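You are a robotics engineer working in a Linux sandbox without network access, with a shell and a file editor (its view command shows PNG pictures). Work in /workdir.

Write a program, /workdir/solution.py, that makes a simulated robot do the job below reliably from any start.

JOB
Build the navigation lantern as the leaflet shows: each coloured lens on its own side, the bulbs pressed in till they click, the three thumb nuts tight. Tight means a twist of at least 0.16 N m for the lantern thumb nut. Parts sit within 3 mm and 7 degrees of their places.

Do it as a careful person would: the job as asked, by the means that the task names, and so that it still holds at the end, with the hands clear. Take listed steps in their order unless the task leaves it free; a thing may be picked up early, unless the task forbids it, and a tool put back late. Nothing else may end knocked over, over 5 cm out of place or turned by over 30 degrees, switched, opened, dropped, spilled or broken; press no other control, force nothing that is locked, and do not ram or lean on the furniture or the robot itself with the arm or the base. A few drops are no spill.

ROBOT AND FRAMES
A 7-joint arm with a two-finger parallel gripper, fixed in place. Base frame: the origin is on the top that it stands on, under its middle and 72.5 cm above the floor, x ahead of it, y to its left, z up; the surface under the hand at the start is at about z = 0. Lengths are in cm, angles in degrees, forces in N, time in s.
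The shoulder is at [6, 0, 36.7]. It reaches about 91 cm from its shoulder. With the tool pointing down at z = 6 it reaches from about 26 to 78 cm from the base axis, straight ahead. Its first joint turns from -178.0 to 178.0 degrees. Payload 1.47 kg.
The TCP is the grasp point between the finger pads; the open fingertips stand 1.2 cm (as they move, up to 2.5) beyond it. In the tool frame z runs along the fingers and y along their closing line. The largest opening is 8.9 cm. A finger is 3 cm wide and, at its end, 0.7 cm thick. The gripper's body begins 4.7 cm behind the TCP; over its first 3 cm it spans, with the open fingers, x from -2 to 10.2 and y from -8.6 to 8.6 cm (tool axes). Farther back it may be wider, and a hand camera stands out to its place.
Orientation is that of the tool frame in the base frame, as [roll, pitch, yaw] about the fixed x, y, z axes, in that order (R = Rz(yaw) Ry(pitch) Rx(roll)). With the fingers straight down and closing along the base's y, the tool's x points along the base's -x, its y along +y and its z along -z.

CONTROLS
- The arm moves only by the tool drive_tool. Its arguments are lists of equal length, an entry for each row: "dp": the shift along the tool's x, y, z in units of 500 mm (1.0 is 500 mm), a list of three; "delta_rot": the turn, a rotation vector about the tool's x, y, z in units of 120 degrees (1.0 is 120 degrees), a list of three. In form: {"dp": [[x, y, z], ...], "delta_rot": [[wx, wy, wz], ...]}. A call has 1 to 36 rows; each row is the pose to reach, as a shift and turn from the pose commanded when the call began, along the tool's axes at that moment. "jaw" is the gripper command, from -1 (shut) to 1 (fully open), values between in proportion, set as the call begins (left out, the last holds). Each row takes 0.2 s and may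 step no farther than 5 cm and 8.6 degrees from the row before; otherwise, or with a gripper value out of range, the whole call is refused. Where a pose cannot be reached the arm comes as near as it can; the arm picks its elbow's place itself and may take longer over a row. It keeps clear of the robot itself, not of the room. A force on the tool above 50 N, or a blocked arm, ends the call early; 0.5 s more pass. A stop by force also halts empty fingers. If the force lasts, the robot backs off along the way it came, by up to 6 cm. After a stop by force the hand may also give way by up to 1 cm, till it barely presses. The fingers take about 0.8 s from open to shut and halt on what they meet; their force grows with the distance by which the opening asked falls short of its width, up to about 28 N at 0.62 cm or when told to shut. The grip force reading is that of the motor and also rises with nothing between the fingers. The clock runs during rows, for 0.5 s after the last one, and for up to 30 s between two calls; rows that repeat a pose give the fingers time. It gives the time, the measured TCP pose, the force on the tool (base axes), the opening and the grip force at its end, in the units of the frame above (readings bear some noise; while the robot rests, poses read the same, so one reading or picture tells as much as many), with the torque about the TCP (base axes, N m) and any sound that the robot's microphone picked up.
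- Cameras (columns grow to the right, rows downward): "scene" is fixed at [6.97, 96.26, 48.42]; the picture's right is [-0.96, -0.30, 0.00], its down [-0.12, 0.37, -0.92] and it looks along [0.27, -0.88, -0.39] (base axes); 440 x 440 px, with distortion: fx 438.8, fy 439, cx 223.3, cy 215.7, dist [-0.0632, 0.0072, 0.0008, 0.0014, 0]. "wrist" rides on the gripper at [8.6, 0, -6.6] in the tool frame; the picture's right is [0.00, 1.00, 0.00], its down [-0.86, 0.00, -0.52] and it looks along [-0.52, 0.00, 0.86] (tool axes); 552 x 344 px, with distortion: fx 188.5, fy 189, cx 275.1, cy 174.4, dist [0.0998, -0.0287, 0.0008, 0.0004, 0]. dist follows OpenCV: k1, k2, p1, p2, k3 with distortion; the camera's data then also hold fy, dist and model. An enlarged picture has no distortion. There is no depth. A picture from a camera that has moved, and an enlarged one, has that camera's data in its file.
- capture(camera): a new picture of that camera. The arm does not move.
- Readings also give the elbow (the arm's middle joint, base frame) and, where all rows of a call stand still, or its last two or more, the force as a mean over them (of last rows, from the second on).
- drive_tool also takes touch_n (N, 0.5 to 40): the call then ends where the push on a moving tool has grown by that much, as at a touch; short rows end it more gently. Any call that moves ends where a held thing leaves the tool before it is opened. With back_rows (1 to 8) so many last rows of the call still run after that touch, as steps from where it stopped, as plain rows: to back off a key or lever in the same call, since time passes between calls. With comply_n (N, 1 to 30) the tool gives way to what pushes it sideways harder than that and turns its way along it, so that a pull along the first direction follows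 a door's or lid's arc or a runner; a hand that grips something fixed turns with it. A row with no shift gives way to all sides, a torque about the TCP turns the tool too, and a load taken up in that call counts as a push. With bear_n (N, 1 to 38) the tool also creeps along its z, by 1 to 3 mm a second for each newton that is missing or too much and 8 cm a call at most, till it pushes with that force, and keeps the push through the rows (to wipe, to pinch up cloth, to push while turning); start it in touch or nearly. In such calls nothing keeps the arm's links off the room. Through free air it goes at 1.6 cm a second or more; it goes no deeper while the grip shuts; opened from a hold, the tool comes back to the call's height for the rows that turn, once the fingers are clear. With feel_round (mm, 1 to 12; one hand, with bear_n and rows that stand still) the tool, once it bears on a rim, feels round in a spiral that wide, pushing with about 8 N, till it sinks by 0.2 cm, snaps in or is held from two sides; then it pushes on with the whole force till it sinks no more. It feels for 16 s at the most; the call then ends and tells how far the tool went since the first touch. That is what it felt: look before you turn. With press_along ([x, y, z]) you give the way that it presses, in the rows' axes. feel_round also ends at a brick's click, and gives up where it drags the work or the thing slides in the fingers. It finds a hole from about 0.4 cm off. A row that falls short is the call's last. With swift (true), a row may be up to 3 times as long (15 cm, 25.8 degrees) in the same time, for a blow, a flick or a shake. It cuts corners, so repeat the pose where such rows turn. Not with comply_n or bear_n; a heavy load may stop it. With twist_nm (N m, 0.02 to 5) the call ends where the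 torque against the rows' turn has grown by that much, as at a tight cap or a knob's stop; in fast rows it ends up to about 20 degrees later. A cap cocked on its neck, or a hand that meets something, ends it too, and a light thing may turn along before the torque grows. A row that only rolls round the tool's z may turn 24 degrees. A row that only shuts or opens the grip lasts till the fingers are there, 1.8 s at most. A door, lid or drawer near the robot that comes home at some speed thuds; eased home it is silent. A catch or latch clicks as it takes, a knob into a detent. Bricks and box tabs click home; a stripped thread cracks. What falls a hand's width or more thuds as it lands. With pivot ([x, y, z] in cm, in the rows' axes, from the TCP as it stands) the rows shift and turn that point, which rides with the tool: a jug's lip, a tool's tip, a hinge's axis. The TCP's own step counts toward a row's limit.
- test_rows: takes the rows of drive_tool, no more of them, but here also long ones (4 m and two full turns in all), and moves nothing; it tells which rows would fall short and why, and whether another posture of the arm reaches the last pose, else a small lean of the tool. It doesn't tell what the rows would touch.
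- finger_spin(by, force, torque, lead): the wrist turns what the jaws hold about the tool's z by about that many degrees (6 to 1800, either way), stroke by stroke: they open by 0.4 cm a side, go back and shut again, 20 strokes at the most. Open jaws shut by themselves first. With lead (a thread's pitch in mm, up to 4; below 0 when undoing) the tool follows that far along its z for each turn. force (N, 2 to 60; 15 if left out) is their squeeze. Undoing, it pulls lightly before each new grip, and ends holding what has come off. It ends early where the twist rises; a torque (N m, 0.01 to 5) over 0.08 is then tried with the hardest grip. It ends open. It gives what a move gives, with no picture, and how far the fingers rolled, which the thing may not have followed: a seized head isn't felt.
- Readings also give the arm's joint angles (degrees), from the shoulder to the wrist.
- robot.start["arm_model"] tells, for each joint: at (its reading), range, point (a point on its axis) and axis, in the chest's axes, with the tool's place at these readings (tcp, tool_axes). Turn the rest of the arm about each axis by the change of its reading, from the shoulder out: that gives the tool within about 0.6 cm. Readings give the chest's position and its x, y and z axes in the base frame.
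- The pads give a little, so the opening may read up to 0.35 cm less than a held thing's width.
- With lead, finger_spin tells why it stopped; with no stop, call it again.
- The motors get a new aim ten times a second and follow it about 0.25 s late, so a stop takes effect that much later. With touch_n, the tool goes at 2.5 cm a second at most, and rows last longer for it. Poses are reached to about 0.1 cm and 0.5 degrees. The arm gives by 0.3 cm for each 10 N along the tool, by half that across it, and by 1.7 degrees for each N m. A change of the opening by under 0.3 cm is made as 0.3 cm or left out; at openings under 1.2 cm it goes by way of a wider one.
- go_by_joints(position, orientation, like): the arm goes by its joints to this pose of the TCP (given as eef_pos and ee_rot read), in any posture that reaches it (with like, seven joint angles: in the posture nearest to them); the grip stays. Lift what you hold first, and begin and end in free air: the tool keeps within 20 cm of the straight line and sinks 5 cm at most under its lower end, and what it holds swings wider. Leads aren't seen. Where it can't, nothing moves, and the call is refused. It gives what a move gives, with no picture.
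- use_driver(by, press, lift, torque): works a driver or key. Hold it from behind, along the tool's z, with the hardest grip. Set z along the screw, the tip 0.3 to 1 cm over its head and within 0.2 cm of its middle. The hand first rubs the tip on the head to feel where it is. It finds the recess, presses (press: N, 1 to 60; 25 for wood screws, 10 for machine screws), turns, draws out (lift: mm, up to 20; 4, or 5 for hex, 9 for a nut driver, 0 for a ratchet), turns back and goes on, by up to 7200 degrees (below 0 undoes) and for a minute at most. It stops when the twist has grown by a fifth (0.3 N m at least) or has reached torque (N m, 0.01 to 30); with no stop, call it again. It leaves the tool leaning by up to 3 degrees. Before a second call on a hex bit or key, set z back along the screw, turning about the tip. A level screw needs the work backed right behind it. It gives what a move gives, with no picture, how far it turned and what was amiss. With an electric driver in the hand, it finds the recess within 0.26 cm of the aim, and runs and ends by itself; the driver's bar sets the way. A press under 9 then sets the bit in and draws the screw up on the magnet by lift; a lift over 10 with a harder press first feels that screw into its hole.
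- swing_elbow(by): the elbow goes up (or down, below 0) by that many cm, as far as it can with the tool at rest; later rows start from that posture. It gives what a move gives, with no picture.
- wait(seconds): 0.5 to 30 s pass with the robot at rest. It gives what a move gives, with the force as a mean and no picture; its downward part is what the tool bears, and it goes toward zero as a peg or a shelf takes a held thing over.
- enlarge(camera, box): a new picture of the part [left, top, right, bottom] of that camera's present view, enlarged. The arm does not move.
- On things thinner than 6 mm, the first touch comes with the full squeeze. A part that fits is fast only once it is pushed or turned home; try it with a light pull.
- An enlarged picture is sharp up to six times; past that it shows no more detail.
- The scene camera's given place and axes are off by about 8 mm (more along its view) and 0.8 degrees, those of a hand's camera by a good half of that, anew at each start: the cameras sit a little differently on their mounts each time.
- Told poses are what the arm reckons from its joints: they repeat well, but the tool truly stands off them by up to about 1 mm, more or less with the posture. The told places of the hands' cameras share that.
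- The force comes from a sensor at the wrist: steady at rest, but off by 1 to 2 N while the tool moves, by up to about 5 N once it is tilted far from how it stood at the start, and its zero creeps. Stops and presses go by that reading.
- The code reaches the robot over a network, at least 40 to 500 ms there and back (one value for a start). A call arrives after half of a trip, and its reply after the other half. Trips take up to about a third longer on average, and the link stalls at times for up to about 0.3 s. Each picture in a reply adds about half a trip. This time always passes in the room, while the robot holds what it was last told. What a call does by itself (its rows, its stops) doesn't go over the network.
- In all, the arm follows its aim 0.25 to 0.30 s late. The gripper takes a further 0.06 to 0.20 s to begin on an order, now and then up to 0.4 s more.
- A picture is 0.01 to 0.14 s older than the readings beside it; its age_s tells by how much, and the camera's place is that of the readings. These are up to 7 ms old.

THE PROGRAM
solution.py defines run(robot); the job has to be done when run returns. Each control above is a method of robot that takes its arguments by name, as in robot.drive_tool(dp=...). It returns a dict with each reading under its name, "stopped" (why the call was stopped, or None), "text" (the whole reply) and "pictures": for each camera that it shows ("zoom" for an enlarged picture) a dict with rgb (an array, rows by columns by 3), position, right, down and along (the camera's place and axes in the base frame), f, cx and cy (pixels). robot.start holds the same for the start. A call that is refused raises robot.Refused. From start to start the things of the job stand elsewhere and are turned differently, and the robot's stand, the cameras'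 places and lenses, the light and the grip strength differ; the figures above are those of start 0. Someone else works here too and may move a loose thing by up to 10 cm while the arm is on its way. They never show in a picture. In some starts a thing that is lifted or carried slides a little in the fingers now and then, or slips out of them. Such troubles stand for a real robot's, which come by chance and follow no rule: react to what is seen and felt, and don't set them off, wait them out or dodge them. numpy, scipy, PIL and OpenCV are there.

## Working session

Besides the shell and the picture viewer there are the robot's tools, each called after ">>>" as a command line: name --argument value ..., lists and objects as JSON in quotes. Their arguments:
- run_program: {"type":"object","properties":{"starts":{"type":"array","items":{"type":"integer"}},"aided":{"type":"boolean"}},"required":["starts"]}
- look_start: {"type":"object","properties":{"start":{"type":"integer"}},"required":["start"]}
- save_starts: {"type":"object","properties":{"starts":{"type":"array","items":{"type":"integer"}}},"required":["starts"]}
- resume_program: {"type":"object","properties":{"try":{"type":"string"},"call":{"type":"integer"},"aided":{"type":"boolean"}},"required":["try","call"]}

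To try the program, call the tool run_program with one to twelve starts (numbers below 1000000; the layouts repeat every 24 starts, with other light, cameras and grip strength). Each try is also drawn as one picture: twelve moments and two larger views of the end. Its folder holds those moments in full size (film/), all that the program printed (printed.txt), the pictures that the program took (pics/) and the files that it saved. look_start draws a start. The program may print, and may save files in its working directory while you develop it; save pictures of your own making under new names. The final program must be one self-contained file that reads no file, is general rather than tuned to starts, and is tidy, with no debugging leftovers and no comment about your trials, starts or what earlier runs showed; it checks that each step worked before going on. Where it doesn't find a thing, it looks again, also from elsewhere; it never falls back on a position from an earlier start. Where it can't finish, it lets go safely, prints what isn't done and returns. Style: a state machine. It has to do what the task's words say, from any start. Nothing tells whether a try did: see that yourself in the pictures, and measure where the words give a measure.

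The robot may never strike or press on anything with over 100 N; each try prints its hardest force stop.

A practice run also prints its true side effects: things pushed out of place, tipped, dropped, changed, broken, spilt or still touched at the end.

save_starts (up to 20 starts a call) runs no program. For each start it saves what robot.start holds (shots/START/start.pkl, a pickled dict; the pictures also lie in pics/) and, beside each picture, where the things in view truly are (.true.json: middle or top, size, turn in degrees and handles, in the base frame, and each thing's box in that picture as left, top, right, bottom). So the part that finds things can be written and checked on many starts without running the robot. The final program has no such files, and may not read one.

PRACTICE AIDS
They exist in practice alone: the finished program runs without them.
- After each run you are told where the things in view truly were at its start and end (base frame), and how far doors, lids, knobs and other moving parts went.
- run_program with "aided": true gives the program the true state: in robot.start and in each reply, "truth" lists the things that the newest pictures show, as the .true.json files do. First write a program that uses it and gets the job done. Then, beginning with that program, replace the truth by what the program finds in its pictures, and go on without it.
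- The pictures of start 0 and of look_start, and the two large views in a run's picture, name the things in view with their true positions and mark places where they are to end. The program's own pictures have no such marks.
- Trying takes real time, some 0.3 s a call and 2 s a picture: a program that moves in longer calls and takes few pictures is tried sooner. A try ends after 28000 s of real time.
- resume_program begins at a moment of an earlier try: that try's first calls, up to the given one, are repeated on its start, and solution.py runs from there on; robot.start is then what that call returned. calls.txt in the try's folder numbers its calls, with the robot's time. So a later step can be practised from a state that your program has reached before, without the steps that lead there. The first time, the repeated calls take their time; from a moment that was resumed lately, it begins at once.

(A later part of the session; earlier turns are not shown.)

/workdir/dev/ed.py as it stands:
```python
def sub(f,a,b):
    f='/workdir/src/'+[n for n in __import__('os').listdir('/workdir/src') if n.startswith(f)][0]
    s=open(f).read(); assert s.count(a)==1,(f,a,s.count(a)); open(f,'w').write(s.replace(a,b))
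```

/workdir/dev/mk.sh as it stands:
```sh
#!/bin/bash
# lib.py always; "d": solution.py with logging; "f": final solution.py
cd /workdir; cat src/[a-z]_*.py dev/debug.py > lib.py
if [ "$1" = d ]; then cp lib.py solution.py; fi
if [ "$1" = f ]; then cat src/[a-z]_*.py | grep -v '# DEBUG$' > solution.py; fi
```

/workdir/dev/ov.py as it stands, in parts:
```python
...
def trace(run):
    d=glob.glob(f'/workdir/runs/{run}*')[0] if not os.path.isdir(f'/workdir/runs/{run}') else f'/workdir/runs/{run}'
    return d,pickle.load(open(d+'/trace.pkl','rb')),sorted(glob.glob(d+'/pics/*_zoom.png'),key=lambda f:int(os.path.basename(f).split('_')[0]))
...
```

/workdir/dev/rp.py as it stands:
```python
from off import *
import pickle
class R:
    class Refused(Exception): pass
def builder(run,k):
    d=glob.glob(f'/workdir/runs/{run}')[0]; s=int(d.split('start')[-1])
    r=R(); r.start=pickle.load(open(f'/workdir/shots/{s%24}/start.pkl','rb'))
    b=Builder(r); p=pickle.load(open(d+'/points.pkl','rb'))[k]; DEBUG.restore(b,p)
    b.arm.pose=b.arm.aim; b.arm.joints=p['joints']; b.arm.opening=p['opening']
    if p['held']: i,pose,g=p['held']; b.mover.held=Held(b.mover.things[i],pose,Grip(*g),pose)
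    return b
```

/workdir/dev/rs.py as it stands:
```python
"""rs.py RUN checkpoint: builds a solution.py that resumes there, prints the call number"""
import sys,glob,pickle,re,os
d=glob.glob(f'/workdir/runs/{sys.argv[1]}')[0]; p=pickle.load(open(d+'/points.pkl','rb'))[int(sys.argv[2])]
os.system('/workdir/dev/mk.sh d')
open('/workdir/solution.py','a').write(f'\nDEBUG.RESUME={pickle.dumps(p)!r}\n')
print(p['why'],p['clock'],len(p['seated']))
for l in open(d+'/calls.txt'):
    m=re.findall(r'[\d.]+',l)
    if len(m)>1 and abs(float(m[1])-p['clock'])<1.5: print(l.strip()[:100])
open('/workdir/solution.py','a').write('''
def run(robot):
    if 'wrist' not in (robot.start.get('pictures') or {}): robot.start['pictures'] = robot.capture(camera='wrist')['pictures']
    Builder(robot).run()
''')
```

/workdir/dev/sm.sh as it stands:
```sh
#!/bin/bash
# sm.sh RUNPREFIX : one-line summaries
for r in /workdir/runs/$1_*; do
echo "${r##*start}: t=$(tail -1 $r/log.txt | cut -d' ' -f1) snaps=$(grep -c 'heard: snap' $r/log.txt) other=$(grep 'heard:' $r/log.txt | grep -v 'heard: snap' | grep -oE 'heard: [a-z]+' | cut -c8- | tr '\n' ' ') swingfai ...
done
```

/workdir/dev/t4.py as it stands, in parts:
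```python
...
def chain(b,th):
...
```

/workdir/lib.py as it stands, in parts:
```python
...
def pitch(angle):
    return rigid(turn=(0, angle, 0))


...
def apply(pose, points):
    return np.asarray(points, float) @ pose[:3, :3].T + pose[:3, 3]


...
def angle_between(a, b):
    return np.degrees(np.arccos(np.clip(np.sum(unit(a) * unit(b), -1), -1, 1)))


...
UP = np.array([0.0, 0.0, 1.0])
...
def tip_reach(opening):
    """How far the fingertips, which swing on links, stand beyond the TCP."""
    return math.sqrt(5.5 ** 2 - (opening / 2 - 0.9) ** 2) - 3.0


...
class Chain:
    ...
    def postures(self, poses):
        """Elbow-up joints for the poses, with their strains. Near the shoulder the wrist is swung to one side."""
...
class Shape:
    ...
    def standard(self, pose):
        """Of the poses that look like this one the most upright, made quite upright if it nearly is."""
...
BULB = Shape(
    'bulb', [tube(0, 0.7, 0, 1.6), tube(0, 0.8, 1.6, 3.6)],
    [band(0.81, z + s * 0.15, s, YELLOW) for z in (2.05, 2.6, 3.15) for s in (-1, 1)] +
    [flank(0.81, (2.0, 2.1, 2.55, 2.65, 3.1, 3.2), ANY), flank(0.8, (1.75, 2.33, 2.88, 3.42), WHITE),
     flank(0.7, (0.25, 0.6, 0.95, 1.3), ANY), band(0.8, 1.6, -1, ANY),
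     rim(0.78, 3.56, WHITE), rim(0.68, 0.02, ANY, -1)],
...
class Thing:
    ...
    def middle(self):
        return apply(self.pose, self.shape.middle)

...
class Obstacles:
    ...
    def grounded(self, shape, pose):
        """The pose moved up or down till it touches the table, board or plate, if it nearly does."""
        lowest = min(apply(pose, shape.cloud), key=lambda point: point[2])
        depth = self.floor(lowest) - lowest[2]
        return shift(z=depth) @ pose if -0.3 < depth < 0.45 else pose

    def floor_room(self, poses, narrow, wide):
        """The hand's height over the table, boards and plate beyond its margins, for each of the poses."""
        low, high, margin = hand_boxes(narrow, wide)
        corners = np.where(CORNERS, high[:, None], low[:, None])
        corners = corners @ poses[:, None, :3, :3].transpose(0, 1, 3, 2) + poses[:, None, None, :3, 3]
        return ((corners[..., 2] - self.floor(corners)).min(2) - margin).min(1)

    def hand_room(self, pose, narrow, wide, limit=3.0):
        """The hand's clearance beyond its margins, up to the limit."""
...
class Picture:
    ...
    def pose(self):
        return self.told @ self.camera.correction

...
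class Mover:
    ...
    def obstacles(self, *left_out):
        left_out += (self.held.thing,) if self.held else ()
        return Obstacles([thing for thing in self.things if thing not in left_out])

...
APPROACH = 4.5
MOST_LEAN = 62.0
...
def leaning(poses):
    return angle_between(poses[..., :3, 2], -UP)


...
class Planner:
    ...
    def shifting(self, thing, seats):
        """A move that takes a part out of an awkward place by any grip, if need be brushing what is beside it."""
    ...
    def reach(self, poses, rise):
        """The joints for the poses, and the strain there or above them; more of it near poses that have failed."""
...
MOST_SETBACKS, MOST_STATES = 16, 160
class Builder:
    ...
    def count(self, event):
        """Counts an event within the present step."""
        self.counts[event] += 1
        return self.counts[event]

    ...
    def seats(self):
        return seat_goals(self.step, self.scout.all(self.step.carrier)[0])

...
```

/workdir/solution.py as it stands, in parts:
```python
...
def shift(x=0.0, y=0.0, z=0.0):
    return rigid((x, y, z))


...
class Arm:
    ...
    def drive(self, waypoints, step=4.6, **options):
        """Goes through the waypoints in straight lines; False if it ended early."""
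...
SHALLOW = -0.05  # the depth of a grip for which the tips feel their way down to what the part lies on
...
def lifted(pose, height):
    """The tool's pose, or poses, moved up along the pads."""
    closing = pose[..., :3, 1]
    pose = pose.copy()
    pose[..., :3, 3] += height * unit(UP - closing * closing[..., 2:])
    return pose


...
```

```bash
cd /workdir && cp src_042/* src/ && cd dev && cat > e62.py <<'E'
from ed import sub
sub('l_','MOST_SETBACKS, MOST_STATES = 16, 160','MOST_PICKS, MOST_SETBACKS, MOST_STATES = 24, 28, 260')
sub('l_',"self.count('picks') > 12","self.count('picks') > MOST_PICKS")
sub('i_','''    leans = np.array([pitch(lean) for lean in range(0, 360, 10)])
''','''    leans = np.array([pitch(lean) for lean in range(0, 360, 5 if grips[0].play else 10)])
''')
sub('i_','''        chosen = np.flatnonzero((leaning(picks) < MOST_LEAN) & (end_leans < goals.lean) & (abs(picks[:, 2, 1]) < 0.7))
        if not len(chosen):
            return None
        joints, strain = self.reach(picks[chosen], APPROACH)
        others = self.mover.obstacles(thing, instead_of)
''','''        chosen = np.flatnonzero((leaning(picks) < MOST_LEAN) & (end_leans < goals.lean) & (abs(picks[:, 2, 1]) < 0.7))
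        if not len(chosen):
            return None
        joints, strain = self.reach(picks[chosen], APPROACH)
        others = self.mover.obstacles(thing, instead_of)
''')
E
python e62.py; cd ..; dev/mk.sh; cat > dev/t37.py <<'E'
import sys; sys.path.insert(0,'/workdir/dev')
from rp import *
from ov import trace
t=trace('042_start107')[1]
b=builder('042_start107',14); P=b.planner
for n in (169,170,186):
    th=Thing(BULB,BULB.standard(t[n][2])); b.mover.things[:]=[x for x in b.mover.things if not(x.shape is BULB and x.middle[0]>50)]
    th.pose=b.mover.obstacles().grounded(BULB,th.pose); b.mover.things.append(th)
    t0=time.time(); m=P.shifting(th,b.seats())
    if m is None: print(n,'none',time.time()-t0); continue
    p=th.pose@m.grasp; w=m.grip.width; obs=b.mover.obstacles()
    print(n,'%.0fs'%(time.time()-t0),'lean %.0f'%leaning(p),'mis %.0f'%angle_between(m.grip.closing,UP),'w %.2f'%w,'centre',apply(inv(p),th.middle)-[0,0,tip_reach(w)],'floor %.2f'%obs.floor_room(p[None],w,w+.85)[0],'room %.2f'%obs.hand_room(p,w+.75,w+.85),m.goal[:3,3], P.chain.postures(p)[0].round())
E
python dev/t37.py
```

```text
169 13s lean 57 mis 22 w 3.88 centre [-1.05   0.02  -0.192] floor 0.21 room -0.29 [ 34.794 -14.731   1.593] [[ -57.   86.    0.   42.   88.   31. -110.]]
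170 12s lean 58 mis 22 w 3.88 centre [-1.05   0.019 -0.192] floor 0.21 room -0.30 [ 34.798 -14.723   1.601] [[ -57.   86.    0.   42.   90.   31. -112.]]
186 12s lean 54 mis 22 w 3.88 centre [-1.05   0.019 -0.192] floor 0.22 room -0.33 [ 34.797 -14.723   1.607] [[ -57.   87.    0.   40.   79.   29. -102.]]
```

```bash
cd /workdir/dev && cat > e63.py <<'E'
from ed import sub
sub('k_','''        if grip.depth == SHALLOW:
            self.arm.drive([lifted(self.arm.aim, -0.5)], step=0.12, touch_n=2)
            self.arm.drive([lifted(self.arm.aim, 0.12)])
''','''        lacking = grip.depth - tip_reach(grip.width) + apply(inv(grasp), grip.point)[2]
        if grip.depth == SHALLOW:
            self.grope(lifted(self.arm.aim, -0.5))
        elif grip.play and lacking > 0.1:  # a part taken askew springs out of the very tips
            self.grope(self.arm.aim @ shift(z=lacking + 0.1))

    def grope(self, pose):
        """Feels on toward the pose; if the tips touch on the way, lifts them just clear."""
        if not self.arm.drive([pose], step=0.12, touch_n=2):
            self.arm.drive([lifted(self.arm.aim, 0.12)])
''')
E
python e63.py; cd ..; python dev/rs.py 042_start107 15; echo "DEBUG.CAP=230" >> solution.py
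```

```text
choose 816.5 10
559 815.1 s wait
560 816.5 s drive_tool
```

>>> resume_program --try "042_start107" --call 560

```text
start 107: the program ran to its end; ended at 1002 s after 120 calls; force stops 0; side effects: none; picture: runs/044_start107/film.png
truly, at the start (base frame, cm): lantern base middle [29.2, -35.3, 7.5], turned -92.0 degrees; red port lens middle [20.5, -15.7, 3.2], turned -90.0 degrees; light screen middle [20.5, -50.5, 3.1], turned -90.0 degrees; white stern lens middle [36.0, -16.0, 3.2], turned 106.0 degrees; light screen middle [20.5, -58.5, 3.1], turned -90.0 degrees; green starboard lens middle [20.6, -2.2, 3.2], turned -90.0 degrees; light screen middle [20.5, -66.5, 3.1], turned -90.0 degrees; middle deck middle [38.3, -53.2, 2.6], turned -90.0 degrees; round anchor lens middle [44.1, -23.0, 2.8], turned 120.0 degrees; lantern top middle [36.4, 3.3, 2.8], turned -30.0 degrees; lantern bulb middle [56.0, -65.4, 0.8], turned 0.0 degrees; lantern bulb middle [26.5, -55.5, 2.7], turned -90.0 degrees; lantern bulb middle [26.5, -61.5, 2.7], turned -90.0 degrees; lantern bulb middle [29.1, -69.0, 1.7], turned -154.0 degrees; lantern thumb nut middle [32.5, -64.5, 1.7], turned -90.0 degrees; lantern thumb nut middle [36.9, -65.0, 1.7], turned 99.0 degrees
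truly, at the end (base frame, cm): lantern base middle [29.2, -35.3, 7.5], turned -92.0 degrees; red port lens middle [26.6, -39.0, 5.7], turned 144.0 degrees; white stern lens middle [33.3, -35.6, 5.7], turned -93.0 degrees; green starboard lens middle [26.8, -31.4, 5.7], turned 31.0 degrees; middle deck middle [29.2, -35.4, 8.9], turned -92.0 degrees; round anchor lens middle [44.1, -23.0, 2.8], turned 120.0 degrees; lantern top middle [36.4, 3.3, 2.8], turned -30.0 degrees; lantern bulb middle [38.5, -15.5, 2.7], turned 102.0 degrees; lantern thumb nut middle [32.5, -64.5, 1.7], turned -90.0 degrees; lantern thumb nut middle [36.9, -65.0, 1.7], turned 99.0 degrees; lantern thumb nut middle [41.0, -72.9, 0.9], turned 10.0 degrees; lens board middle [31.6, -8.8, 0.8], turned -90.0 degrees; leaflet middle [59.7, -34.6, 13.3], turned -91.0 degrees; davit crank handle middle [60.0, 9.5, 2.0], turned -86.0 degrees
Giving up: real time cap. Not done: bulb, round anchor lens, lantern top, thumb nut, thumb nut, thumb nut, tightening the nuts.
```

```bash
cd /workdir && grep -v "swing\|checkpoint\|RECOVER" runs/044_start107/log.txt | cut -c1-190 | head -60
```

```text
811/0 == CHOOSE 10
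820/8 #0 inspect bulb (56.09 -67.22 0.80|h39.9 t87.5) 0.85 [0.85 0.85]
820/22 == PICK 10
843/40 #1 last look bulb (56.13 -67.26 0.70|h91.6 t87.5) 0.87 [0.04 -0.03 0]
848/45    > [55.3 -65 2.74] F [0.3 -0.1 0.1] op 4.76 stopped: stopped in row 4: the force on the tool changed by  stopped in row 4: the force on the tool changed by as much a
851/47 closed 3.76 3.88 lean 53.18
852/49 == CARRY 10
856/57 refused [-3 3 2 115 -33 105 143] it found no way there; nothing moved
866/70 == PARK 10
869/73 lower to 0.00 with 3 at 0.02 [0.5 -0.3 -0.2]
871/76 == CHOOSE 10
878/83 #2 inspect bulb (34.91 -14.87 1.68|h51.5 t88.4) 0.84 [0.84 0.84]
878/88 == PICK 10
889/96 #3 last look bulb (34.87 -14.86 1.64|h-26.3 t88.4) 0.87 [-0.04 0.01 0.01]
893/100 closed 1.56 1.60 lean 1.60
895/102 == CARRY 10
895/103 #4 in hand bulb (34.88 -14.91 6.20|h-7.8 t89.2) 0.85 0.87 0 [0.02 0.01 0.04] [-0.04 -0.98 -0.44]
898/107 == PARK 10
898/108 #5 in hand bulb (34.63 -15.61 6.18|h-56.6 t90.0) 0.83 0.83 0 [0.02 0.01 0.04] [-0.03 -0.93 -0.27]
902/113    > [37.1 -15.5 3.87] F [0.3 -0.6 0.5] op 1.56 stopped: stopped in row 10: the force on the tool changed by stopped in row 10: the force on the tool changed by as much 
902/113 lower to 0.00 with 3 at 0.08 [0.3 -0.6 0.5]
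905/115 == CHOOSE 10
910/122 #6 inspect bulb (34.59 -15.74 1.61|h-80.1 t87.2) 0.85 [0.85 0.85]
910/124 == PICK 10
918/129 #7 last look bulb (34.51 -15.72 1.61|h-0.6 t87.3) 0.82 [-0.08 0.01 0.01]
922/133 closed 1.60 1.60 lean 37.31
924/135 == CARRY 10
924/136 #8 in hand bulb (34.45 -15.74 6.06|h2.2 t86.4) 0.87 0.87 0 [-0.05 -0.01 0.02] [0.11 0.94 0.11]
927/141 refused [0 -2 5 179 47 -47 -3] it found no way there; nothing moved
930/144 refused [0 -2 5 179 47 -47 -3] it found no way there; nothing moved
931/147 refused [0 -2 5 179 47 -47 -3] it found no way there; nothing moved
933/149 refused [0 -2 5 179 47 -47 -3] it found no way there; nothing moved
934/151 refused [0 -2 5 179 47 -47 -3] it found no way there; nothing moved
938/155 travel [95 -33 -91 174 57 -71 -29] [0 -2 5 179 47 -47 -3]
938/155 refused [0 -2 5 179 47 -47 -3] it found no way there; nothing moved
938/155 refused [48 -17 -43 177 52 -59 -16] it found no way there; nothing moved
939/158 refused [48 -17 -43 177 52 -59 -16] it found no way there; nothing moved
939/158 refused [59 -21 -55 176 53 -62 -19] it found no way there; nothing moved
942/161    > [36.4 -14.1 14.5] F [0.2 -0.5 -0.1] op 1.60 out of reach, approached as far as the arm can: row 5 (row 5: the arm would meet the robot's body; short by 1.9 cm and 0.0 degrees)
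943/162    > [36.5 -14.1 19.2] F [0.1 -0.8 0] op 1.60 out of reach, approached as far as the arm can: row 2 (row 2: the arm would meet the robot's body; short by 4.0 cm and 0.0 degrees)
946/167 refused [-25 -34 0 139 0 45 0] it found no way there; nothing moved
946/167 refused [30 -43 -28 125 56 -19 -62] it found no way there; nothing moved
948/169 refused [30 -43 -28 125 56 -19 -62] it found no way there; nothing moved
954/176 unwound [-24 -34 -1 139 0 45 0]
954/177 refused [0 -2 5 179 47 -47 -3] it found no way there; nothing moved
957/180 refused [0 -2 5 179 47 -47 -3] it found no way there; nothing moved
958/182 refused [0 -2 5 179 47 -47 -3] it found no way there; nothing moved
960/183 refused [0 -2 5 179 47 -47 -3] it found no way there; nothing moved
963/187 travel [95 -34 -91 174 57 -72 -29] [0 -2 5 179 47 -47 -3]
963/187 refused [0 -2 5 179 47 -47 -3] it found no way there; nothing moved
963/188 refused [48 -18 -43 177 52 -59 -16] it found no way there; nothing moved
965/189 refused [48 -18 -43 177 52 -59 -16] it found no way there; nothing moved
965/190 refused [59 -22 -55 176 53 -63 -19] it found no way there; nothing moved
967/192    > [36.5 -14.1 14.7] F [0.4 -0.4 0.2] op 1.60 out of reach, approached as far as the arm can: row 4 (row 4: the arm would meet the robot's body; short by 0.7 cm and 0.0 degrees)
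967/192 SETBACK the arm could not follow its way
970/196 == CARRY 10
970/197 #9 in hand bulb (38.35 -15.60 15.92|h-40.0 t1.0) 0.89 0.91 0 [0.02 -0.01 -0.04] [0.17 -0.08 0.17]
973/203 refused [-4 28 0 119 -33 76 158] it found no way there; nothing moved
973/203 refused [38 -9 -33 146 20 0 55] it found no way there; nothing moved
978/210 refused [-4 28 0 119 -33 76 158] it found no way there; nothing moved
```

```bash
cd /workdir && dev/mk.sh f && awk 'length>120{print FILENAME": "FNR": "length}' solution.py; dev/mk.sh d; tail -1 solution.py
```

```text
            return State.CHOOSE
```

>>> run_program --starts '[118,119,120,121,122,123,124,125,126,127,128,129]'

```text
start 118: the program ran to its end; ended at 1468 s after 761 calls; force stops 0; side effects: none; picture: runs/045_start118/film.png
truly, at the start (base frame, cm): lantern base middle [29.3, -29.2, 7.5], turned -92.0 degrees; red port lens middle [20.5, -12.0, 3.2], turned -90.0 degrees; light screen middle [20.5, -45.5, 3.1], turned -90.0 degrees; white stern lens middle [26.3, -12.7, 3.2], turned 70.0 degrees; light screen middle [20.5, -53.5, 3.1], turned -90.0 degrees; green starboard lens middle [20.5, 1.5, 3.2], turned -90.0 degrees; light screen middle [20.5, -61.5, 3.1], turned -90.0 degrees; middle deck middle [38.3, -48.2, 2.6], turned -90.0 degrees; round anchor lens middle [41.9, -11.8, 3.2], turned 165.0 degrees; lantern top middle [42.0, 2.7, 2.7], turned -49.0 degrees; lantern bulb middle [26.5, -44.5, 2.7], turned -90.0 degrees; lantern bulb middle [43.0, -58.8, 1.7], turned -85.0 degrees; lantern bulb middle [26.5, -56.5, 2.7], turned -90.0 degrees; lantern bulb middle [30.0, -66.6, 1.7], turned 172.0 degrees; lantern thumb nut middle [34.0, -60.3, 1.7], turned 148.0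 degrees; lantern thumb nut middle [38.4, -60.3, 1.7], turned -13.0 degrees
truly, at the end (base frame, cm): lantern base middle [29.3, -29.2, 7.5], turned -93.0 degrees; red port lens middle [26.6, -32.9, 5.6], turned 144.0 degrees; white stern lens middle [33.4, -29.4, 5.6], turned -92.0 degrees; middle deck middle [29.2, -29.1, 8.8], turned -93.0 degrees; round anchor lens middle [29.2, -29.0, 10.6], turned 137.0 degrees; lantern top middle [29.3, -29.2, 14.2], turned -92.0 degrees; lantern thumb nut middle [23.9, -28.9, 14.2], turned -46.0 degrees; lantern thumb nut middle [31.1, -34.2, 14.1], turned 171.0 degrees; lantern thumb nut middle [31.6, -24.3, 14.2], turned -87.0 degrees; lens board middle [31.5, -5.0, 0.8], turned -90.0 degrees; bulb board middle [31.5, -54.0, 1.1], turned -90.0 degrees; leaflet middle [59.5, -29.5, 13.3], turned -90.0 degrees
The lantern is built and its three nuts are tight.

start 119: the program ran to its end; ended at 1706 s after 762 calls; force stops 0; side effects: none; picture: runs/045_start119/film.png
truly, at the start (base frame, cm): lantern base middle [29.7, -35.2, 7.5], turned -94.0 degrees; red port lens middle [19.1, -13.9, 3.2], turned -96.0 degrees; light screen middle [20.5, -50.5, 3.1], turned -90.0 degrees; white stern lens middle [25.2, -14.0, 3.2], turned -96.0 degrees; light screen middle [20.5, -58.5, 3.1], turned -90.0 degrees; green starboard lens middle [20.4, -0.5, 3.2], turned -96.0 degrees; light screen middle [20.5, -66.5, 3.1], turned -90.0 degrees; middle deck middle [38.3, -53.2, 2.6], turned -90.0 degrees; round anchor lens middle [42.6, -22.1, 2.9], turned -170.0 degrees; lantern top middle [44.3, 3.5, 2.4], turned 28.0 degrees; lantern bulb middle [26.5, -49.5, 2.7], turned -90.0 degrees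; lantern bulb middle [29.5, -48.6, 1.7], turned -97.0 degrees; lantern bulb middle [26.5, -61.5, 2.7], turned -90.0 degrees; lantern bulb middle [31.0, -73.6, 1.2], turned -57.0 degrees; lantern thumb nut middle [34.2, -66.0, 1.7], turned -114.0 degrees; lantern thumb nut middle [39.6, -66.8, 1.7], turned -135.0 degrees
truly, at the end (base frame, cm): lantern base middle [29.7, -35.2, 7.5], turned -94.0 degrees; red port lens middle [26.8, -38.8, 5.6], turned 142.0 degrees; white stern lens middle [33.9, -35.6, 5.6], turned -95.0 degrees; green starboard lens middle [27.4, -31.2, 5.6], turned 29.0 degrees; middle deck middle [29.6, -35.2, 8.8], turned -94.0 degrees; round anchor lens middle [29.7, -35.3, 10.6], turned -177.0 degrees; lantern top middle [29.6, -35.2, 14.1], turned -94.0 degrees; lantern thumb nut middle [24.3, -34.8, 14.1], turned -7.0 degrees; lantern thumb nut middle [32.1, -30.3, 14.1], turned 72.0 degrees; lantern thumb nut middle [31.4, -40.3, 14.1], turned 92.0 degrees; leaflet middle [60.4, -40.2, 13.3], turned -90.0 degrees; lens board middle [30.8, -8.0, 0.8], turned -96.0 degrees; bulb board middle [31.5, -59.0, 1.1], turned -90.0 degrees
The lantern is built and its three nuts are tight.

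start 120: the program ran to its end; ended at 1707 s after 763 calls; force stops 0; side effects: none; picture: runs/045_start120/film.png
truly, at the start (base frame, cm): lantern base middle [32.4, 7.0, 7.5], turned 88.0 degrees; red port lens middle [20.5, 23.0, 3.2], turned -90.0 degrees; light screen middle [20.5, -10.5, 3.1], turned -90.0 degrees; white stern lens middle [26.6, 25.5, 3.2], turned 85.0 degrees; light screen middle [20.5, -18.5, 3.1], turned -90.0 degrees; green starboard lens middle [20.5, 36.5, 3.2], turned -90.0 degrees; light screen middle [20.5, -26.5, 3.1], turned -90.0 degrees; middle deck middle [39.3, -15.4, 2.6], turned -90.0 degrees; round anchor lens middle [40.0, 21.6, 3.2], turned 105.0 degrees; lantern top middle [37.6, 43.0, 2.6], turned 38.0 degrees; lantern bulb middle [31.8, -4.1, 0.8], turned 63.0 degrees; lantern bulb middle [28.8, -17.2, 1.7], turned -39.0 degrees; lantern bulb middle [26.5, -21.5, 2.7], turned -90.0 degrees; lantern bulb middle [31.5, -35.5, 0.8], turned 12.0 degrees; lantern thumb nut middle [38.0, -24.9, 1.7], turned 97.0 degrees; lantern thumb nut middle [33.3, -31.0, 1.7], turned -25.0 degrees
truly, at the end (base frame, cm): lantern base middle [32.4, 6.9, 7.5], turned 88.0 degrees; white stern lens middle [28.2, 7.1, 5.6], turned 88.0 degrees; green starboard lens middle [34.9, 3.0, 5.6], turned -148.0 degrees; middle deck middle [32.5, 6.9, 8.8], turned 88.0 degrees; round anchor lens middle [32.5, 6.9, 10.6], turned -151.0 degrees; lantern top middle [32.3, 7.0, 14.1], turned 88.0 degrees; lantern thumb nut middle [30.4, 12.0, 14.1], turned -150.0 degrees; lantern thumb nut middle [37.8, 6.8, 14.1], turned -17.0 degrees; lantern thumb nut middle [30.2, 2.0, 14.1], turned -171.0 degrees; leaflet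 middle [59.4, 7.2, 13.3], turned -90.0 degrees; lens board middle [31.5, 30.0, 0.8], turned -90.0 degrees; bulb board middle [31.5, -19.0, 1.1], turned -90.0 degrees
The lantern is built and its three nuts are tight.

start 121: the program ran to its end; ended at 1762 s after 960 calls; force stops 0; side effects: none; picture: runs/045_start121/film.png
truly, at the start (base frame, cm): lantern base middle [38.9, -24.3, 7.5], turned 97.0 degrees; red port lens middle [19.0, -6.8, 3.2], turned -89.0 degrees; light screen middle [20.5, -40.5, 3.1], turned -90.0 degrees; white stern lens middle [23.2, 3.4, 3.2], turned -94.0 degrees; light screen middle [20.5, -48.5, 3.1], turned -90.0 degrees; light screen middle [20.5, -56.5, 3.1], turned -90.0 degrees; middle deck middle [35.8, -41.5, 2.6], turned 0.0 degrees; round anchor lens middle [40.5, -9.4, 3.2], turned 43.0 degrees; lantern top middle [37.8, 11.1, 2.9], turned 67.0 degrees; lantern bulb middle [46.7, -39.1, 1.3], turned 28.0 degrees; lantern bulb middle [37.0, -50.9, 1.7], turned 49.0 degrees; lantern bulb middle [42.6, -64.9, 0.8], turned -84.0 degrees; lantern bulb middle [30.8, -66.7, 0.8], turned -1.0 degrees; lantern thumb nut middle [38.7, -55.4, 1.7], turned -154.0 degrees; lantern thumb nut middle [40.0, -61.3, 1.7], turned 166.0 degrees; lantern thumb nut middle [46.3, -45.8, 1.1], turned -107.0 degrees
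truly, at the end (base frame, cm): lantern base middle [38.9, -24.3, 7.5], turned 97.0 degrees; white stern lens middle [34.8, -24.8, 5.6], turned 98.0 degrees; light screen middle [41.6, -24.0, 5.6], turned -173.0 degrees; green starboard lens middle [41.9, -27.8, 5.6], turned -139.0 degrees; middle deck middle [39.0, -24.4, 8.8], turned 97.0 degrees; round anchor lens middle [38.9, -24.5, 10.6], turned 69.0 degrees; lantern top middle [38.9, -24.4, 14.1], turned 97.0 degrees; lantern thumb nut middle [44.2, -23.6, 14.1], turned 49.0 degrees; lantern thumb nut middle [36.2, -19.6, 14.1], turned -50.0 degrees; lantern thumb nut middle [37.5, -29.5, 14.1], turned -158.0 degrees; leaflet middle [60.1, -25.5, 13.3], turned -89.0 degrees; lens board middle [29.9, 0.4, 0.8], turned -89.0 degrees; bulb board middle [31.6, -49.0, 1.1], turned -90.0 degrees
The lantern is built and its three nuts are tight.

start 122: the program ran to its end; ended at 1858 s after 754 calls; force stops 0; side effects: none; picture: runs/045_start122/film.png
truly, at the start (base frame, cm): lantern base middle [30.6, 7.0, 7.5], turned -88.0 degrees; red port lens middle [19.9, 25.4, 3.2], turned -96.0 degrees; light screen middle [20.5, -10.5, 3.1], turned -90.0 degrees; white stern lens middle [29.2, 32.5, 3.2], turned 50.0 degrees; light screen middle [20.5, -18.5, 3.1], turned -90.0 degrees; green starboard lens middle [21.2, 38.8, 3.2], turned -96.0 degrees; light screen middle [20.5, -26.5, 3.1], turned -90.0 degrees; middle deck middle [37.1, -14.9, 2.6], turned -179.0 degrees; round anchor lens middle [41.2, 22.1, 3.2], turned -152.0 degrees; lantern top middle [46.3, 40.8, 2.2], turned 32.0 degrees; lantern bulb middle [37.9, -25.3, 1.7], turned 160.0 degrees; lantern bulb middle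 [45.0, -26.2, 1.7], turned 23.0 degrees; lantern bulb middle [26.5, -21.5, 2.7], turned -90.0 degrees; lantern bulb middle [31.8, -30.1, 1.7], turned 148.0 degrees; lantern thumb nut middle [32.5, -24.5, 1.7], turned -90.0 degrees; lantern thumb nut middle [40.6, -31.4, 1.7], turned 103.0 degrees
truly, at the end (base frame, cm): lantern base middle [30.5, 7.0, 7.5], turned -88.0 degrees; white stern lens middle [34.7, 7.2, 5.6], turned -87.0 degrees; green starboard lens middle [27.9, 10.7, 5.6], turned 36.0 degrees; middle deck middle [30.6, 7.1, 8.8], turned -88.0 degrees; round anchor lens middle [30.7, 7.0, 10.6], turned -134.0 degrees; lantern top middle [30.6, 6.9, 14.1], turned -88.0 degrees; lantern thumb nut middle [32.8, 2.1, 14.1], turned 53.0 degrees; lantern thumb nut middle [25.1, 6.8, 14.1], turned 71.0 degrees; lantern thumb nut middle [32.4, 12.0, 14.1], turned -41.0 degrees; lens board middle [31.5, 31.3, 0.8], turned -96.0 degrees; leaflet middle [59.4, 0.9, 13.3], turned -87.0 degrees; bulb board middle [31.5, -19.0, 1.1], turned -90.0 degrees
The lantern is built and its three nuts are tight.

start 123: the program ran to its end; ended at 1776 s after 1034 calls; force stops 0; side effects: none; picture: runs/045_start123/film.png
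truly, at the start (base frame, cm): lantern base middle [31.2, 5.3, 7.5], turned -11.0 degrees; red port lens middle [20.5, 23.0, 3.2], turned -90.0 degrees; light screen middle [20.5, -10.5, 3.1], turned -90.0 degrees; white stern lens middle [30.0, 30.9, 3.2], turned 81.0 degrees; light screen middle [20.5, -18.5, 3.1], turned -90.0 degrees; green starboard lens middle [20.5, 36.5, 3.2], turned -90.0 degrees; light screen middle [20.5, -26.5, 3.1], turned -90.0 degrees; middle deck middle [38.3, -13.2, 2.6], turned -90.0 degrees; round anchor lens middle [38.9, 23.8, 3.2], turned -141.0 degrees; lantern top middle [43.4, 43.2, 2.4], turned -114.0 degrees; lantern bulb middle [40.9, -24.7, 1.7], turned -24.0 degrees; lantern bulb middle [35.1, -33.4, 1.2], turned -125.0 degrees; lantern bulb middle [26.5, -21.5, 2.7], turned -90.0 degrees; lantern bulb middle [31.8, -34.6, 0.8], turned 19.0 degrees; lantern thumb nut middle [32.5, -24.5, 1.7], turned -90.0 degrees; lantern thumb nut middle [39.9, -29.7, 1.7], turned 13.0 degrees
truly, at the end (base frame, cm): lantern base middle [31.2, 5.3, 7.5], turned -11.0 degrees; white stern lens middle [32.0, 9.4, 5.6], turned -11.0 degrees; green starboard lens middle [27.0, 3.5, 5.6], turned 113.0 degrees; middle deck middle [31.2, 5.1, 8.8], turned -11.0 degrees; round anchor lens middle [31.2, 5.2, 10.6], turned -147.0 degrees; lantern top middle [31.1, 5.2, 14.1], turned -11.0 degrees; lantern thumb nut middle [36.5, 6.3, 14.1], turned -155.0 degrees; lantern thumb nut middle [30.1, 0.0, 14.1], turned -143.0 degrees; lantern thumb nut middle [26.7, 8.3, 14.1], turned -152.0 degrees; bulb board middle [31.6, -19.0, 1.1], turned -90.0 degrees; leaflet middle [59.2, 6.2, 13.3], turned -93.0 degrees; lens board middle [31.5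, 30.0, 0.8], turned -90.0 degrees
The lantern is built and its three nuts are tight.

start 124: the program ran to its end; ended at 1570 s after 792 calls; force stops 0; side effects: none; picture: runs/045_start124/film.png
truly, at the start (base frame, cm): lantern base middle [35.5, 5.6, 7.5], turned 89.0 degrees; red port lens middle [19.8, 23.3, 3.2], turned -92.0 degrees; light screen middle [20.5, -10.5, 3.1], turned -90.0 degrees; white stern lens middle [25.9, 23.6, 3.2], turned -92.0 degrees; light screen middle [20.5, -18.5, 3.1], turned -90.0 degrees; green starboard lens middle [20.3, 36.8, 3.2], turned -92.0 degrees; light screen middle [20.5, -26.5, 3.1], turned -90.0 degrees; middle deck middle [38.3, -13.2, 2.6], turned -90.0 degrees; round anchor lens middle [41.0, 23.5, 3.2], turned 73.0 degrees; lantern top middle [35.7, 39.9, 2.9], turned -78.0 degrees; lantern bulb middle [26.5, -9.5, 2.7], turned -90.0 degrees; lantern bulb middle [24.3, -6.1, 1.7], turned 0.0 degrees; lantern bulb middle [35.2, -28.4, 1.7], turned 143.0 degrees; lantern bulb middle [26.5, -27.5, 2.7], turned -90.0 degrees; lantern thumb nut middle [35.3, -24.0, 1.7], turned 7.0 degrees; lantern thumb nut middle [35.9, -33.5, 1.2], turned 177.0 degrees
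truly, at the end (base frame, cm): lantern base middle [35.5, 5.6, 7.5], turned 89.0 degrees; red port lens middle [38.1, 9.4, 5.6], turned -34.0 degrees; white stern lens middle [31.4, 5.6, 5.6], turned 89.0 degrees; middle deck middle [35.5, 5.6, 8.8], turned 89.0 degrees; round anchor lens middle [35.5, 5.6, 10.6], turned 37.0 degrees; lantern top middle [35.5, 5.6, 14.1], turned 89.0 degrees; lantern thumb nut middle [33.5, 10.6, 14.1], turned -130.0 degrees; lantern thumb nut middle [33.4, 0.6, 14.1], turned 11.0 degrees; lantern thumb nut middle [40.9, 5.5, 14.1], turned -63.0 degrees; leaflet middle [59.1, 8.9, 13.3], turned -92.0 degrees; bulb board middle [31.5, -19.0, 1.1], turned -90.0 degrees; lens board middle [31.1, 29.9, 0.8], turned -92.0 degrees
The lantern is built and its three nuts are tight.

start 125: the program ran to its end; ended at 1911 s after 911 calls; force stops 0; side effects: none; picture: runs/045_start125/film.png
truly, at the start (base frame, cm): lantern base middle [30.6, -29.2, 7.5], turned -93.0 degrees; red port lens middle [20.5, -12.0, 3.2], turned -90.0 degrees; light screen middle [20.5, -45.5, 3.1], turned -90.0 degrees; white stern lens middle [26.6, -11.5, 3.2], turned -90.0 degrees; light screen middle [20.5, -53.5, 3.1], turned -90.0 degrees; green starboard lens middle [20.5, 1.5, 3.2], turned -90.0 degrees; light screen middle [20.5, -61.5, 3.1], turned -90.0 degrees; middle deck middle [37.2, -47.1, 2.6], turned -14.0 degrees; round anchor lens middle [43.4, -15.5, 3.2], turned -22.0 degrees; lantern top middle [33.0, 8.5, 2.5], turned -118.0 degrees; lantern bulb middle [32.6, -64.1, 1.7], turned 142.0 degrees; lantern bulb middle [25.8, -37.8, 0.8], turned -91.0 degrees; lantern bulb middle [39.2, -58.0, 1.7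], turned 140.0 degrees; lantern bulb middle [31.7, -68.7, 0.8], turned 16.0 degrees; lantern thumb nut middle [34.8, -58.3, 1.7], turned 29.0 degrees; lantern thumb nut middle [37.4, -66.5, 1.7], turned 109.0 degrees
truly, at the end (base frame, cm): lantern base middle [30.6, -29.2, 7.5], turned -93.0 degrees; red port lens middle [27.9, -32.8, 5.6], turned 143.0 degrees; white stern lens middle [34.7, -29.4, 5.6], turned -93.0 degrees; middle deck middle [30.6, -29.1, 8.8], turned -93.0 degrees; round anchor lens middle [30.5, -29.1, 10.6], turned -43.0 degrees; lantern top middle [30.6, -29.2, 14.1], turned -93.0 degrees; lantern thumb nut middle [25.2, -28.9, 14.1], turned -143.0 degrees; lantern thumb nut middle [32.4, -34.3, 14.1], turned -131.0 degrees; lantern thumb nut middle [32.9, -24.3, 14.1], turned -158.0 degrees; lens board middle [31.5, -5.0, 0.8], turned -90.0 degrees; bulb board middle [31.4, -54.0, 1.1], turned -90.0 degrees; leaflet middle [59.4, -27.7, 13.3], turned -88.0 degrees
The lantern is built and its three nuts are tight.

start 126: the program ran to its end; ended at 1533 s after 757 calls; force stops 0; side effects: none; picture: runs/045_start126/film.png
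truly, at the start (base frame, cm): lantern base middle [36.3, -31.3, 7.5], turned 177.0 degrees; red port lens middle [52.6, -20.1, 3.2], turned -176.0 degrees; light screen middle [19.5, -20.5, 3.1], turned 180.0 degrees; white stern lens middle [52.2, -32.3, 3.2], turned 162.0 degrees; light screen middle [11.5, -20.5, 3.1], turned 180.0 degrees; green starboard lens middle [66.1, -19.0, 3.2], turned -176.0 degrees; light screen middle [3.5, -20.5, 3.1], turned 180.0 degrees; middle deck middle [16.8, -38.3, 2.6], turned 180.0 degrees; round anchor lens middle [55.9, -43.7, 3.2], turned -102.0 degrees; lantern top middle [73.6, -30.3, 2.5], turned 96.0 degrees; lantern bulb middle [22.6, -23.5, 1.7], turned -168.0 degrees; lantern bulb middle [-1.9, -42.8, 1.7], turned -57.0 degrees; lantern bulb middle [8.5, -26.5, 2.7], turned 180.0 degrees; lantern bulb middle [-6.1, -25.8, 0.8], turned 0.0 degrees; lantern thumb nut middle [5.5, -36.3, 1.7], turned -58.0 degrees; lantern thumb nut middle [6.3, -46.3, 1.1], turned -10.0 degrees
truly, at the end (base frame, cm): lantern base middle [36.3, -31.3, 7.5], turned 177.0 degrees; red port lens middle [32.6, -28.6, 5.6], turned 54.0 degrees; white stern lens middle [36.0, -35.5, 5.6], turned 177.0 degrees; middle deck middle [36.2, -31.2, 8.8], turned 177.0 degrees; round anchor lens middle [36.2, -31.2, 10.6], turned -106.0 degrees; lantern top middle [36.3, -31.2, 14.1], turned 177.0 degrees; lantern thumb nut middle [31.2, -33.1, 14.1], turned 158.0 degrees; lantern thumb nut middle [41.1, -33.7, 14.1], turned -162.0 degrees; lantern thumb nut middle [36.6, -25.9, 14.1], turned -127.0 degrees; leaflet middle [34.6, -59.4, 13.3], turned 179.0 degrees; bulb board middle [11.0, -30.8, 1.1], turned -180.0 degrees; lens board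 middle [60.4, -30.5, 0.8], turned -176.0 degrees
The lantern is built and its three nuts are tight.

start 127: the program ran to its end; ended at 1747 s after 838 calls; force stops 0; side effects: none; picture: runs/045_start127/film.png
truly, at the start (base frame, cm): lantern base middle [31.6, -24.4, 7.5], turned 171.0 degrees; red port lens middle [20.2, -6.0, 3.2], turned -80.0 degrees; light screen middle [20.5, -40.5, 3.1], turned -90.0 degrees; white stern lens middle [33.3, -5.0, 3.2], turned 74.0 degrees; light screen middle [20.5, -48.5, 3.1], turned -90.0 degrees; green starboard lens middle [18.0, 7.3, 3.2], turned -80.0 degrees; light screen middle [20.5, -56.5, 3.1], turned -90.0 degrees; middle deck middle [38.3, -43.2, 2.6], turned -90.0 degrees; round anchor lens middle [44.6, -3.8, 3.2], turned -154.0 degrees; lantern top middle [32.2, 12.2, 2.9], turned 139.0 degrees; lantern bulb middle [33.3, -63.4, 1.2], turned -23.0 degrees; lantern bulb middle [26.5, -45.5, 2.7], turned -90.0 degrees; lantern bulb middle [34.6, -55.4, 1.7], turned -59.0 degrees; lantern bulb middle [28.7, -56.1, 1.7], turned -104.0 degrees; lantern thumb nut middle [40.6, -53.9, 1.7], turned 103.0 degrees; lantern thumb nut middle [39.1, -58.7, 1.7], turned 176.0 degrees
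truly, at the end (base frame, cm): lantern base middle [31.6, -24.4, 7.5], turned 171.0 degrees; red port lens middle [28.2, -21.3, 5.6], turned 47.0 degrees; white stern lens middle [30.9, -28.5, 5.6], turned 171.0 degrees; middle deck middle [31.6, -24.4, 8.8], turned 171.0 degrees; round anchor lens middle [31.7, -24.4, 10.6], turned 42.0 degrees; lantern top middle [31.7, -24.3, 14.1], turned 171.0 degrees; lantern thumb nut middle [32.4, -19.1, 14.1], turned -31.0 degrees; lantern thumb nut middle [26.4, -25.7, 14.1], turned 94.0 degrees; lantern thumb nut middle [36.2, -27.2, 14.1], turned -46.0 degrees; bulb board middle [31.5, -49.0, 1.1], turned -90.0 degrees; leaflet middle [59.5, -24.5, 13.3], turned -90.0 degrees; lens board middle [29.9, 2.7, 0.8], turned -80.0 degrees
The lantern is built and its three nuts are tight.

start 128: the program ran to its end; ended at 1966 s after 897 calls; force stops 0; side effects: none; picture: runs/045_start128/film.png
truly, at the start (base frame, cm): lantern base middle [46.0, 4.3, 7.5], turned -135.0 degrees; red port lens middle [53.7, 24.7, 3.2], turned -138.0 degrees; light screen middle [28.3, -0.7, 3.1], turned -135.0 degrees; white stern lens middle [58.2, 20.5, 3.2], turned -138.0 degrees; light screen middle [22.6, -6.4, 3.1], turned -135.0 degrees; green starboard lens middle [63.7, 33.8, 3.2], turned -138.0 degrees; light screen middle [17.0, -12.0, 3.1], turned -135.0 degrees; middle deck middle [38.4, -19.9, 2.6], turned 39.0 degrees; round anchor lens middle [65.2, 6.0, 3.2], turned -13.0 degrees; lantern top middle [74.9, 25.2, 2.9], turned -24.0 degrees; lantern bulb middle [44.6, -9.1, 1.3], turned 100.0 degrees; lantern bulb middle [33.4, -34.0, 0.8], turned -1.0 degrees; lantern bulb middle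 [33.8, -7.2, 1.7], turned -22.0 degrees; lantern bulb middle [14.8, -23.8, 0.8], turned -67.0 degrees; lantern thumb nut middle [34.4, -31.0, 1.1], turned 35.0 degrees; lantern thumb nut middle [25.5, -29.5, 1.1], turned -134.0 degrees
truly, at the end (base frame, cm): lantern base middle [46.0, 4.3, 7.5], turned -135.0 degrees; white stern lens middle [48.9, 1.3, 5.6], turned -135.0 degrees; green starboard lens middle [46.9, 8.8, 5.6], turned -11.0 degrees; middle deck middle [45.9, 4.3, 8.8], turned -135.0 degrees; round anchor lens middle [45.9, 4.3, 10.6], turned -19.0 degrees; lantern top middle [46.0, 4.4, 14.1], turned -135.0 degrees; lantern thumb nut middle [43.9, -0.7, 14.1], turned 44.0 degrees; lantern thumb nut middle [50.9, 6.3, 14.1], turned -166.0 degrees; lantern thumb nut middle [42.1, 8.1, 14.1], turned -41.0 degrees; leaflet middle [68.6, -16.8, 13.3], turned -135.0 degrees; lens board middle [66.3, 21.3, 0.8], turned -138.0 degrees; bulb board middle [30.0, -14.4, 1.1], turned -135.0 degrees
The lantern is built and its three nuts are tight.

start 129: the program ran to its end; ended at 1928 s after 866 calls; force stops 0; side effects: none; picture: runs/045_start129/film.png
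truly, at the start (base frame, cm): lantern base middle [38.8, 14.7, 7.5], turned -5.0 degrees; red port lens middle [21.6, 32.5, 3.2], turned -85.0 degrees; light screen middle [20.5, -0.5, 3.1], turned -90.0 degrees; white stern lens middle [27.6, 33.6, 3.2], turned -85.0 degrees; light screen middle [20.5, -8.5, 3.1], turned -90.0 degrees; green starboard lens middle [20.4, 45.9, 3.2], turned -85.0 degrees; light screen middle [20.5, -16.5, 3.1], turned -90.0 degrees; middle deck middle [38.3, -3.2, 2.6], turned -90.0 degrees; round anchor lens middle [41.8, 36.7, 3.2], turned 158.0 degrees; lantern top middle [34.4, 51.3, 2.9], turned 142.0 degrees; lantern bulb middle [29.4, -0.8, 1.7], turned -57.0 degrees; lantern bulb middle [33.3, -19.4, 1.7], turned 19.0 degrees; lantern bulb middle [39.1, -20.0, 1.7], turned -30.0 degrees; lantern bulb middle [26.5, -17.5, 2.7], turned -90.0 degrees; lantern thumb nut middle [34.6, -13.7, 1.7], turned 95.0 degrees; lantern thumb nut middle [44.2, -13.0, 1.7], turned 45.0 degrees
truly, at the end (base frame, cm): lantern base middle [38.8, 14.7, 7.5], turned -5.0 degrees; red port lens middle [42.4, 11.9, 5.6], turned -129.0 degrees; light screen middle [41.5, 15.6, 5.6], turned -162.0 degrees; green starboard lens middle [34.8, 12.6, 5.6], turned 119.0 degrees; light screen middle [38.6, 12.1, 5.6], turned 85.0 degrees; middle deck middle [38.8, 14.7, 8.8], turned -5.0 degrees; round anchor lens middle [38.9, 14.8, 10.6], turned 134.0 degrees; lantern top middle [38.9, 14.7, 14.1], turned -5.0 degrees; lantern thumb nut middle [34.0, 17.2, 14.1], turned -10.0 degrees; lantern thumb nut middle [44.0, 16.4, 14.1], turned -90.0 degrees; lantern thumb nut middle [38.4, 9.3, 14.1], turned -175.0 degrees; leaflet middle [59.1, 14.6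, 13.3], turned -90.0 degrees; lens board middle [32.0, 40.5, 0.8], turned -85.0 degrees; bulb board middle [31.5, -9.0, 1.1], turned -90.0 degrees
The lantern is built and its three nuts are tight.
```

```bash
cd /workdir; dev/sm.sh 045 230; for d in runs/045_*; do echo "$(basename $d) $(grep screwed $d/log.txt | tail -3 | awk '{printf "%s/%s ", $3,$4}') pops=$(grep -c "pop" $d/log.txt) crack=$(grep -ci crack $d/log.txt)"; done; ls runs/045_start118/film | tr '\n' ' '; grep -i "twist\|torque" runs/045_start118/log.txt | tail -3 | cut -c1-260
```

```text
118: t=1465/3389 snaps=4 other= swingfail=1 unw=0 | 
119: t=1705/3737 snaps=4 other= swingfail=5 unw=0 |  fingers did not get down to the wh; nut is not in the fingers;
120: t=1704/3676 snaps=4 other= swingfail=4 unw=0 |  fingers did not get down to the sc;
121: t=1759/3801 snaps=4 other= swingfail=0 unw=0 |  screen did not come up; red port lens did not come up;
122: t=1854/3876 snaps=4 other= swingfail=2 unw=1 |  fingers did not get down to the sc;
123: t=1776/4225 snaps=4 other= swingfail=4 unw=1 | 2x fingers did not get down to the sc;
124: t=1567/3557 snaps=4 other= swingfail=4 unw=1 |  arm could not follow its way; round lens is not where it was; round lens has gone from its place;
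125: t=1908/4194 snaps=4 other= swingfail=3 unw=3 | 2x arm could not follow its way;
126: t=1530/3594 snaps=4 other= swingfail=2 unw=0 |  bulb is not in the fingers;
127: t=1744/4020 snaps=4 other= swingfail=0 unw=0 |  bulb is not where it was; bulb has gone from its place;
128: t=1962/4312 snaps=4 other= swingfail=0 unw=0 | 
129: t=1927/4026 snaps=4 other= swingfail=2 unw=0 |  screen did not come up; fingers did not get down to the sc;
045_start118 1.00/True 21.00/True 28.00/True  pops=0 crack=0
045_start119 221.00/True 1.00/True 27.00/True  pops=0 crack=0
045_start120 243.00/True 1.00/True 1.00/True  pops=0 crack=0
045_start121 162.00/True 1.00/True 17.00/True  pops=0 crack=0
045_start122 16.00/True 1.00/True 22.00/True  pops=0 crack=0
045_start123 183.00/True 1.00/True 1.00/True  pops=0 crack=0
045_start124 47.00/True 1.00/True 1.00/True  pops=0 crack=0
045_start125 174.00/True 1.00/True 1.00/True  pops=0 crack=0
045_start126 194.00/True 1.00/True 8.00/True  pops=0 crack=0
045_start127 342.00/True 17.00/True 17.00/True  pops=0 crack=0
045_start128 52.00/True 1.00/True 1.00/True  pops=0 crack=0
045_start129 204.00/True 0.00/True 11.00/True  pops=0 crack=0
00_0s.png 01_52s.png 02_86s.png 03_146s.png 04_213s.png 05_332s.png 06_458s.png 07_667s.png 08_782s.png 09_1004s.png 10_1237s.png 11_1468s.png 1423/3266    > [31.6 -24.3 16.4] F [-0.4 0.1 0.8] op 3.57 stopped: the twist at the wrist rose to the torque asked for fingers rolled: 1.0 strokes: 2
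1444/3324    > [31.1 -34.4 16.2] F [-0.4 0.5 0.9] op 3.57 stopped: the twist at the wrist rose to the torque asked for fingers rolled: 21.0 strokes: 2
1465/3389    > [23.9 -29 16.4] F [-0.4 0.4 1] op 3.57 stopped: the twist at the wrist rose to the torque asked for fingers rolled: 28.0 strokes: 2
```

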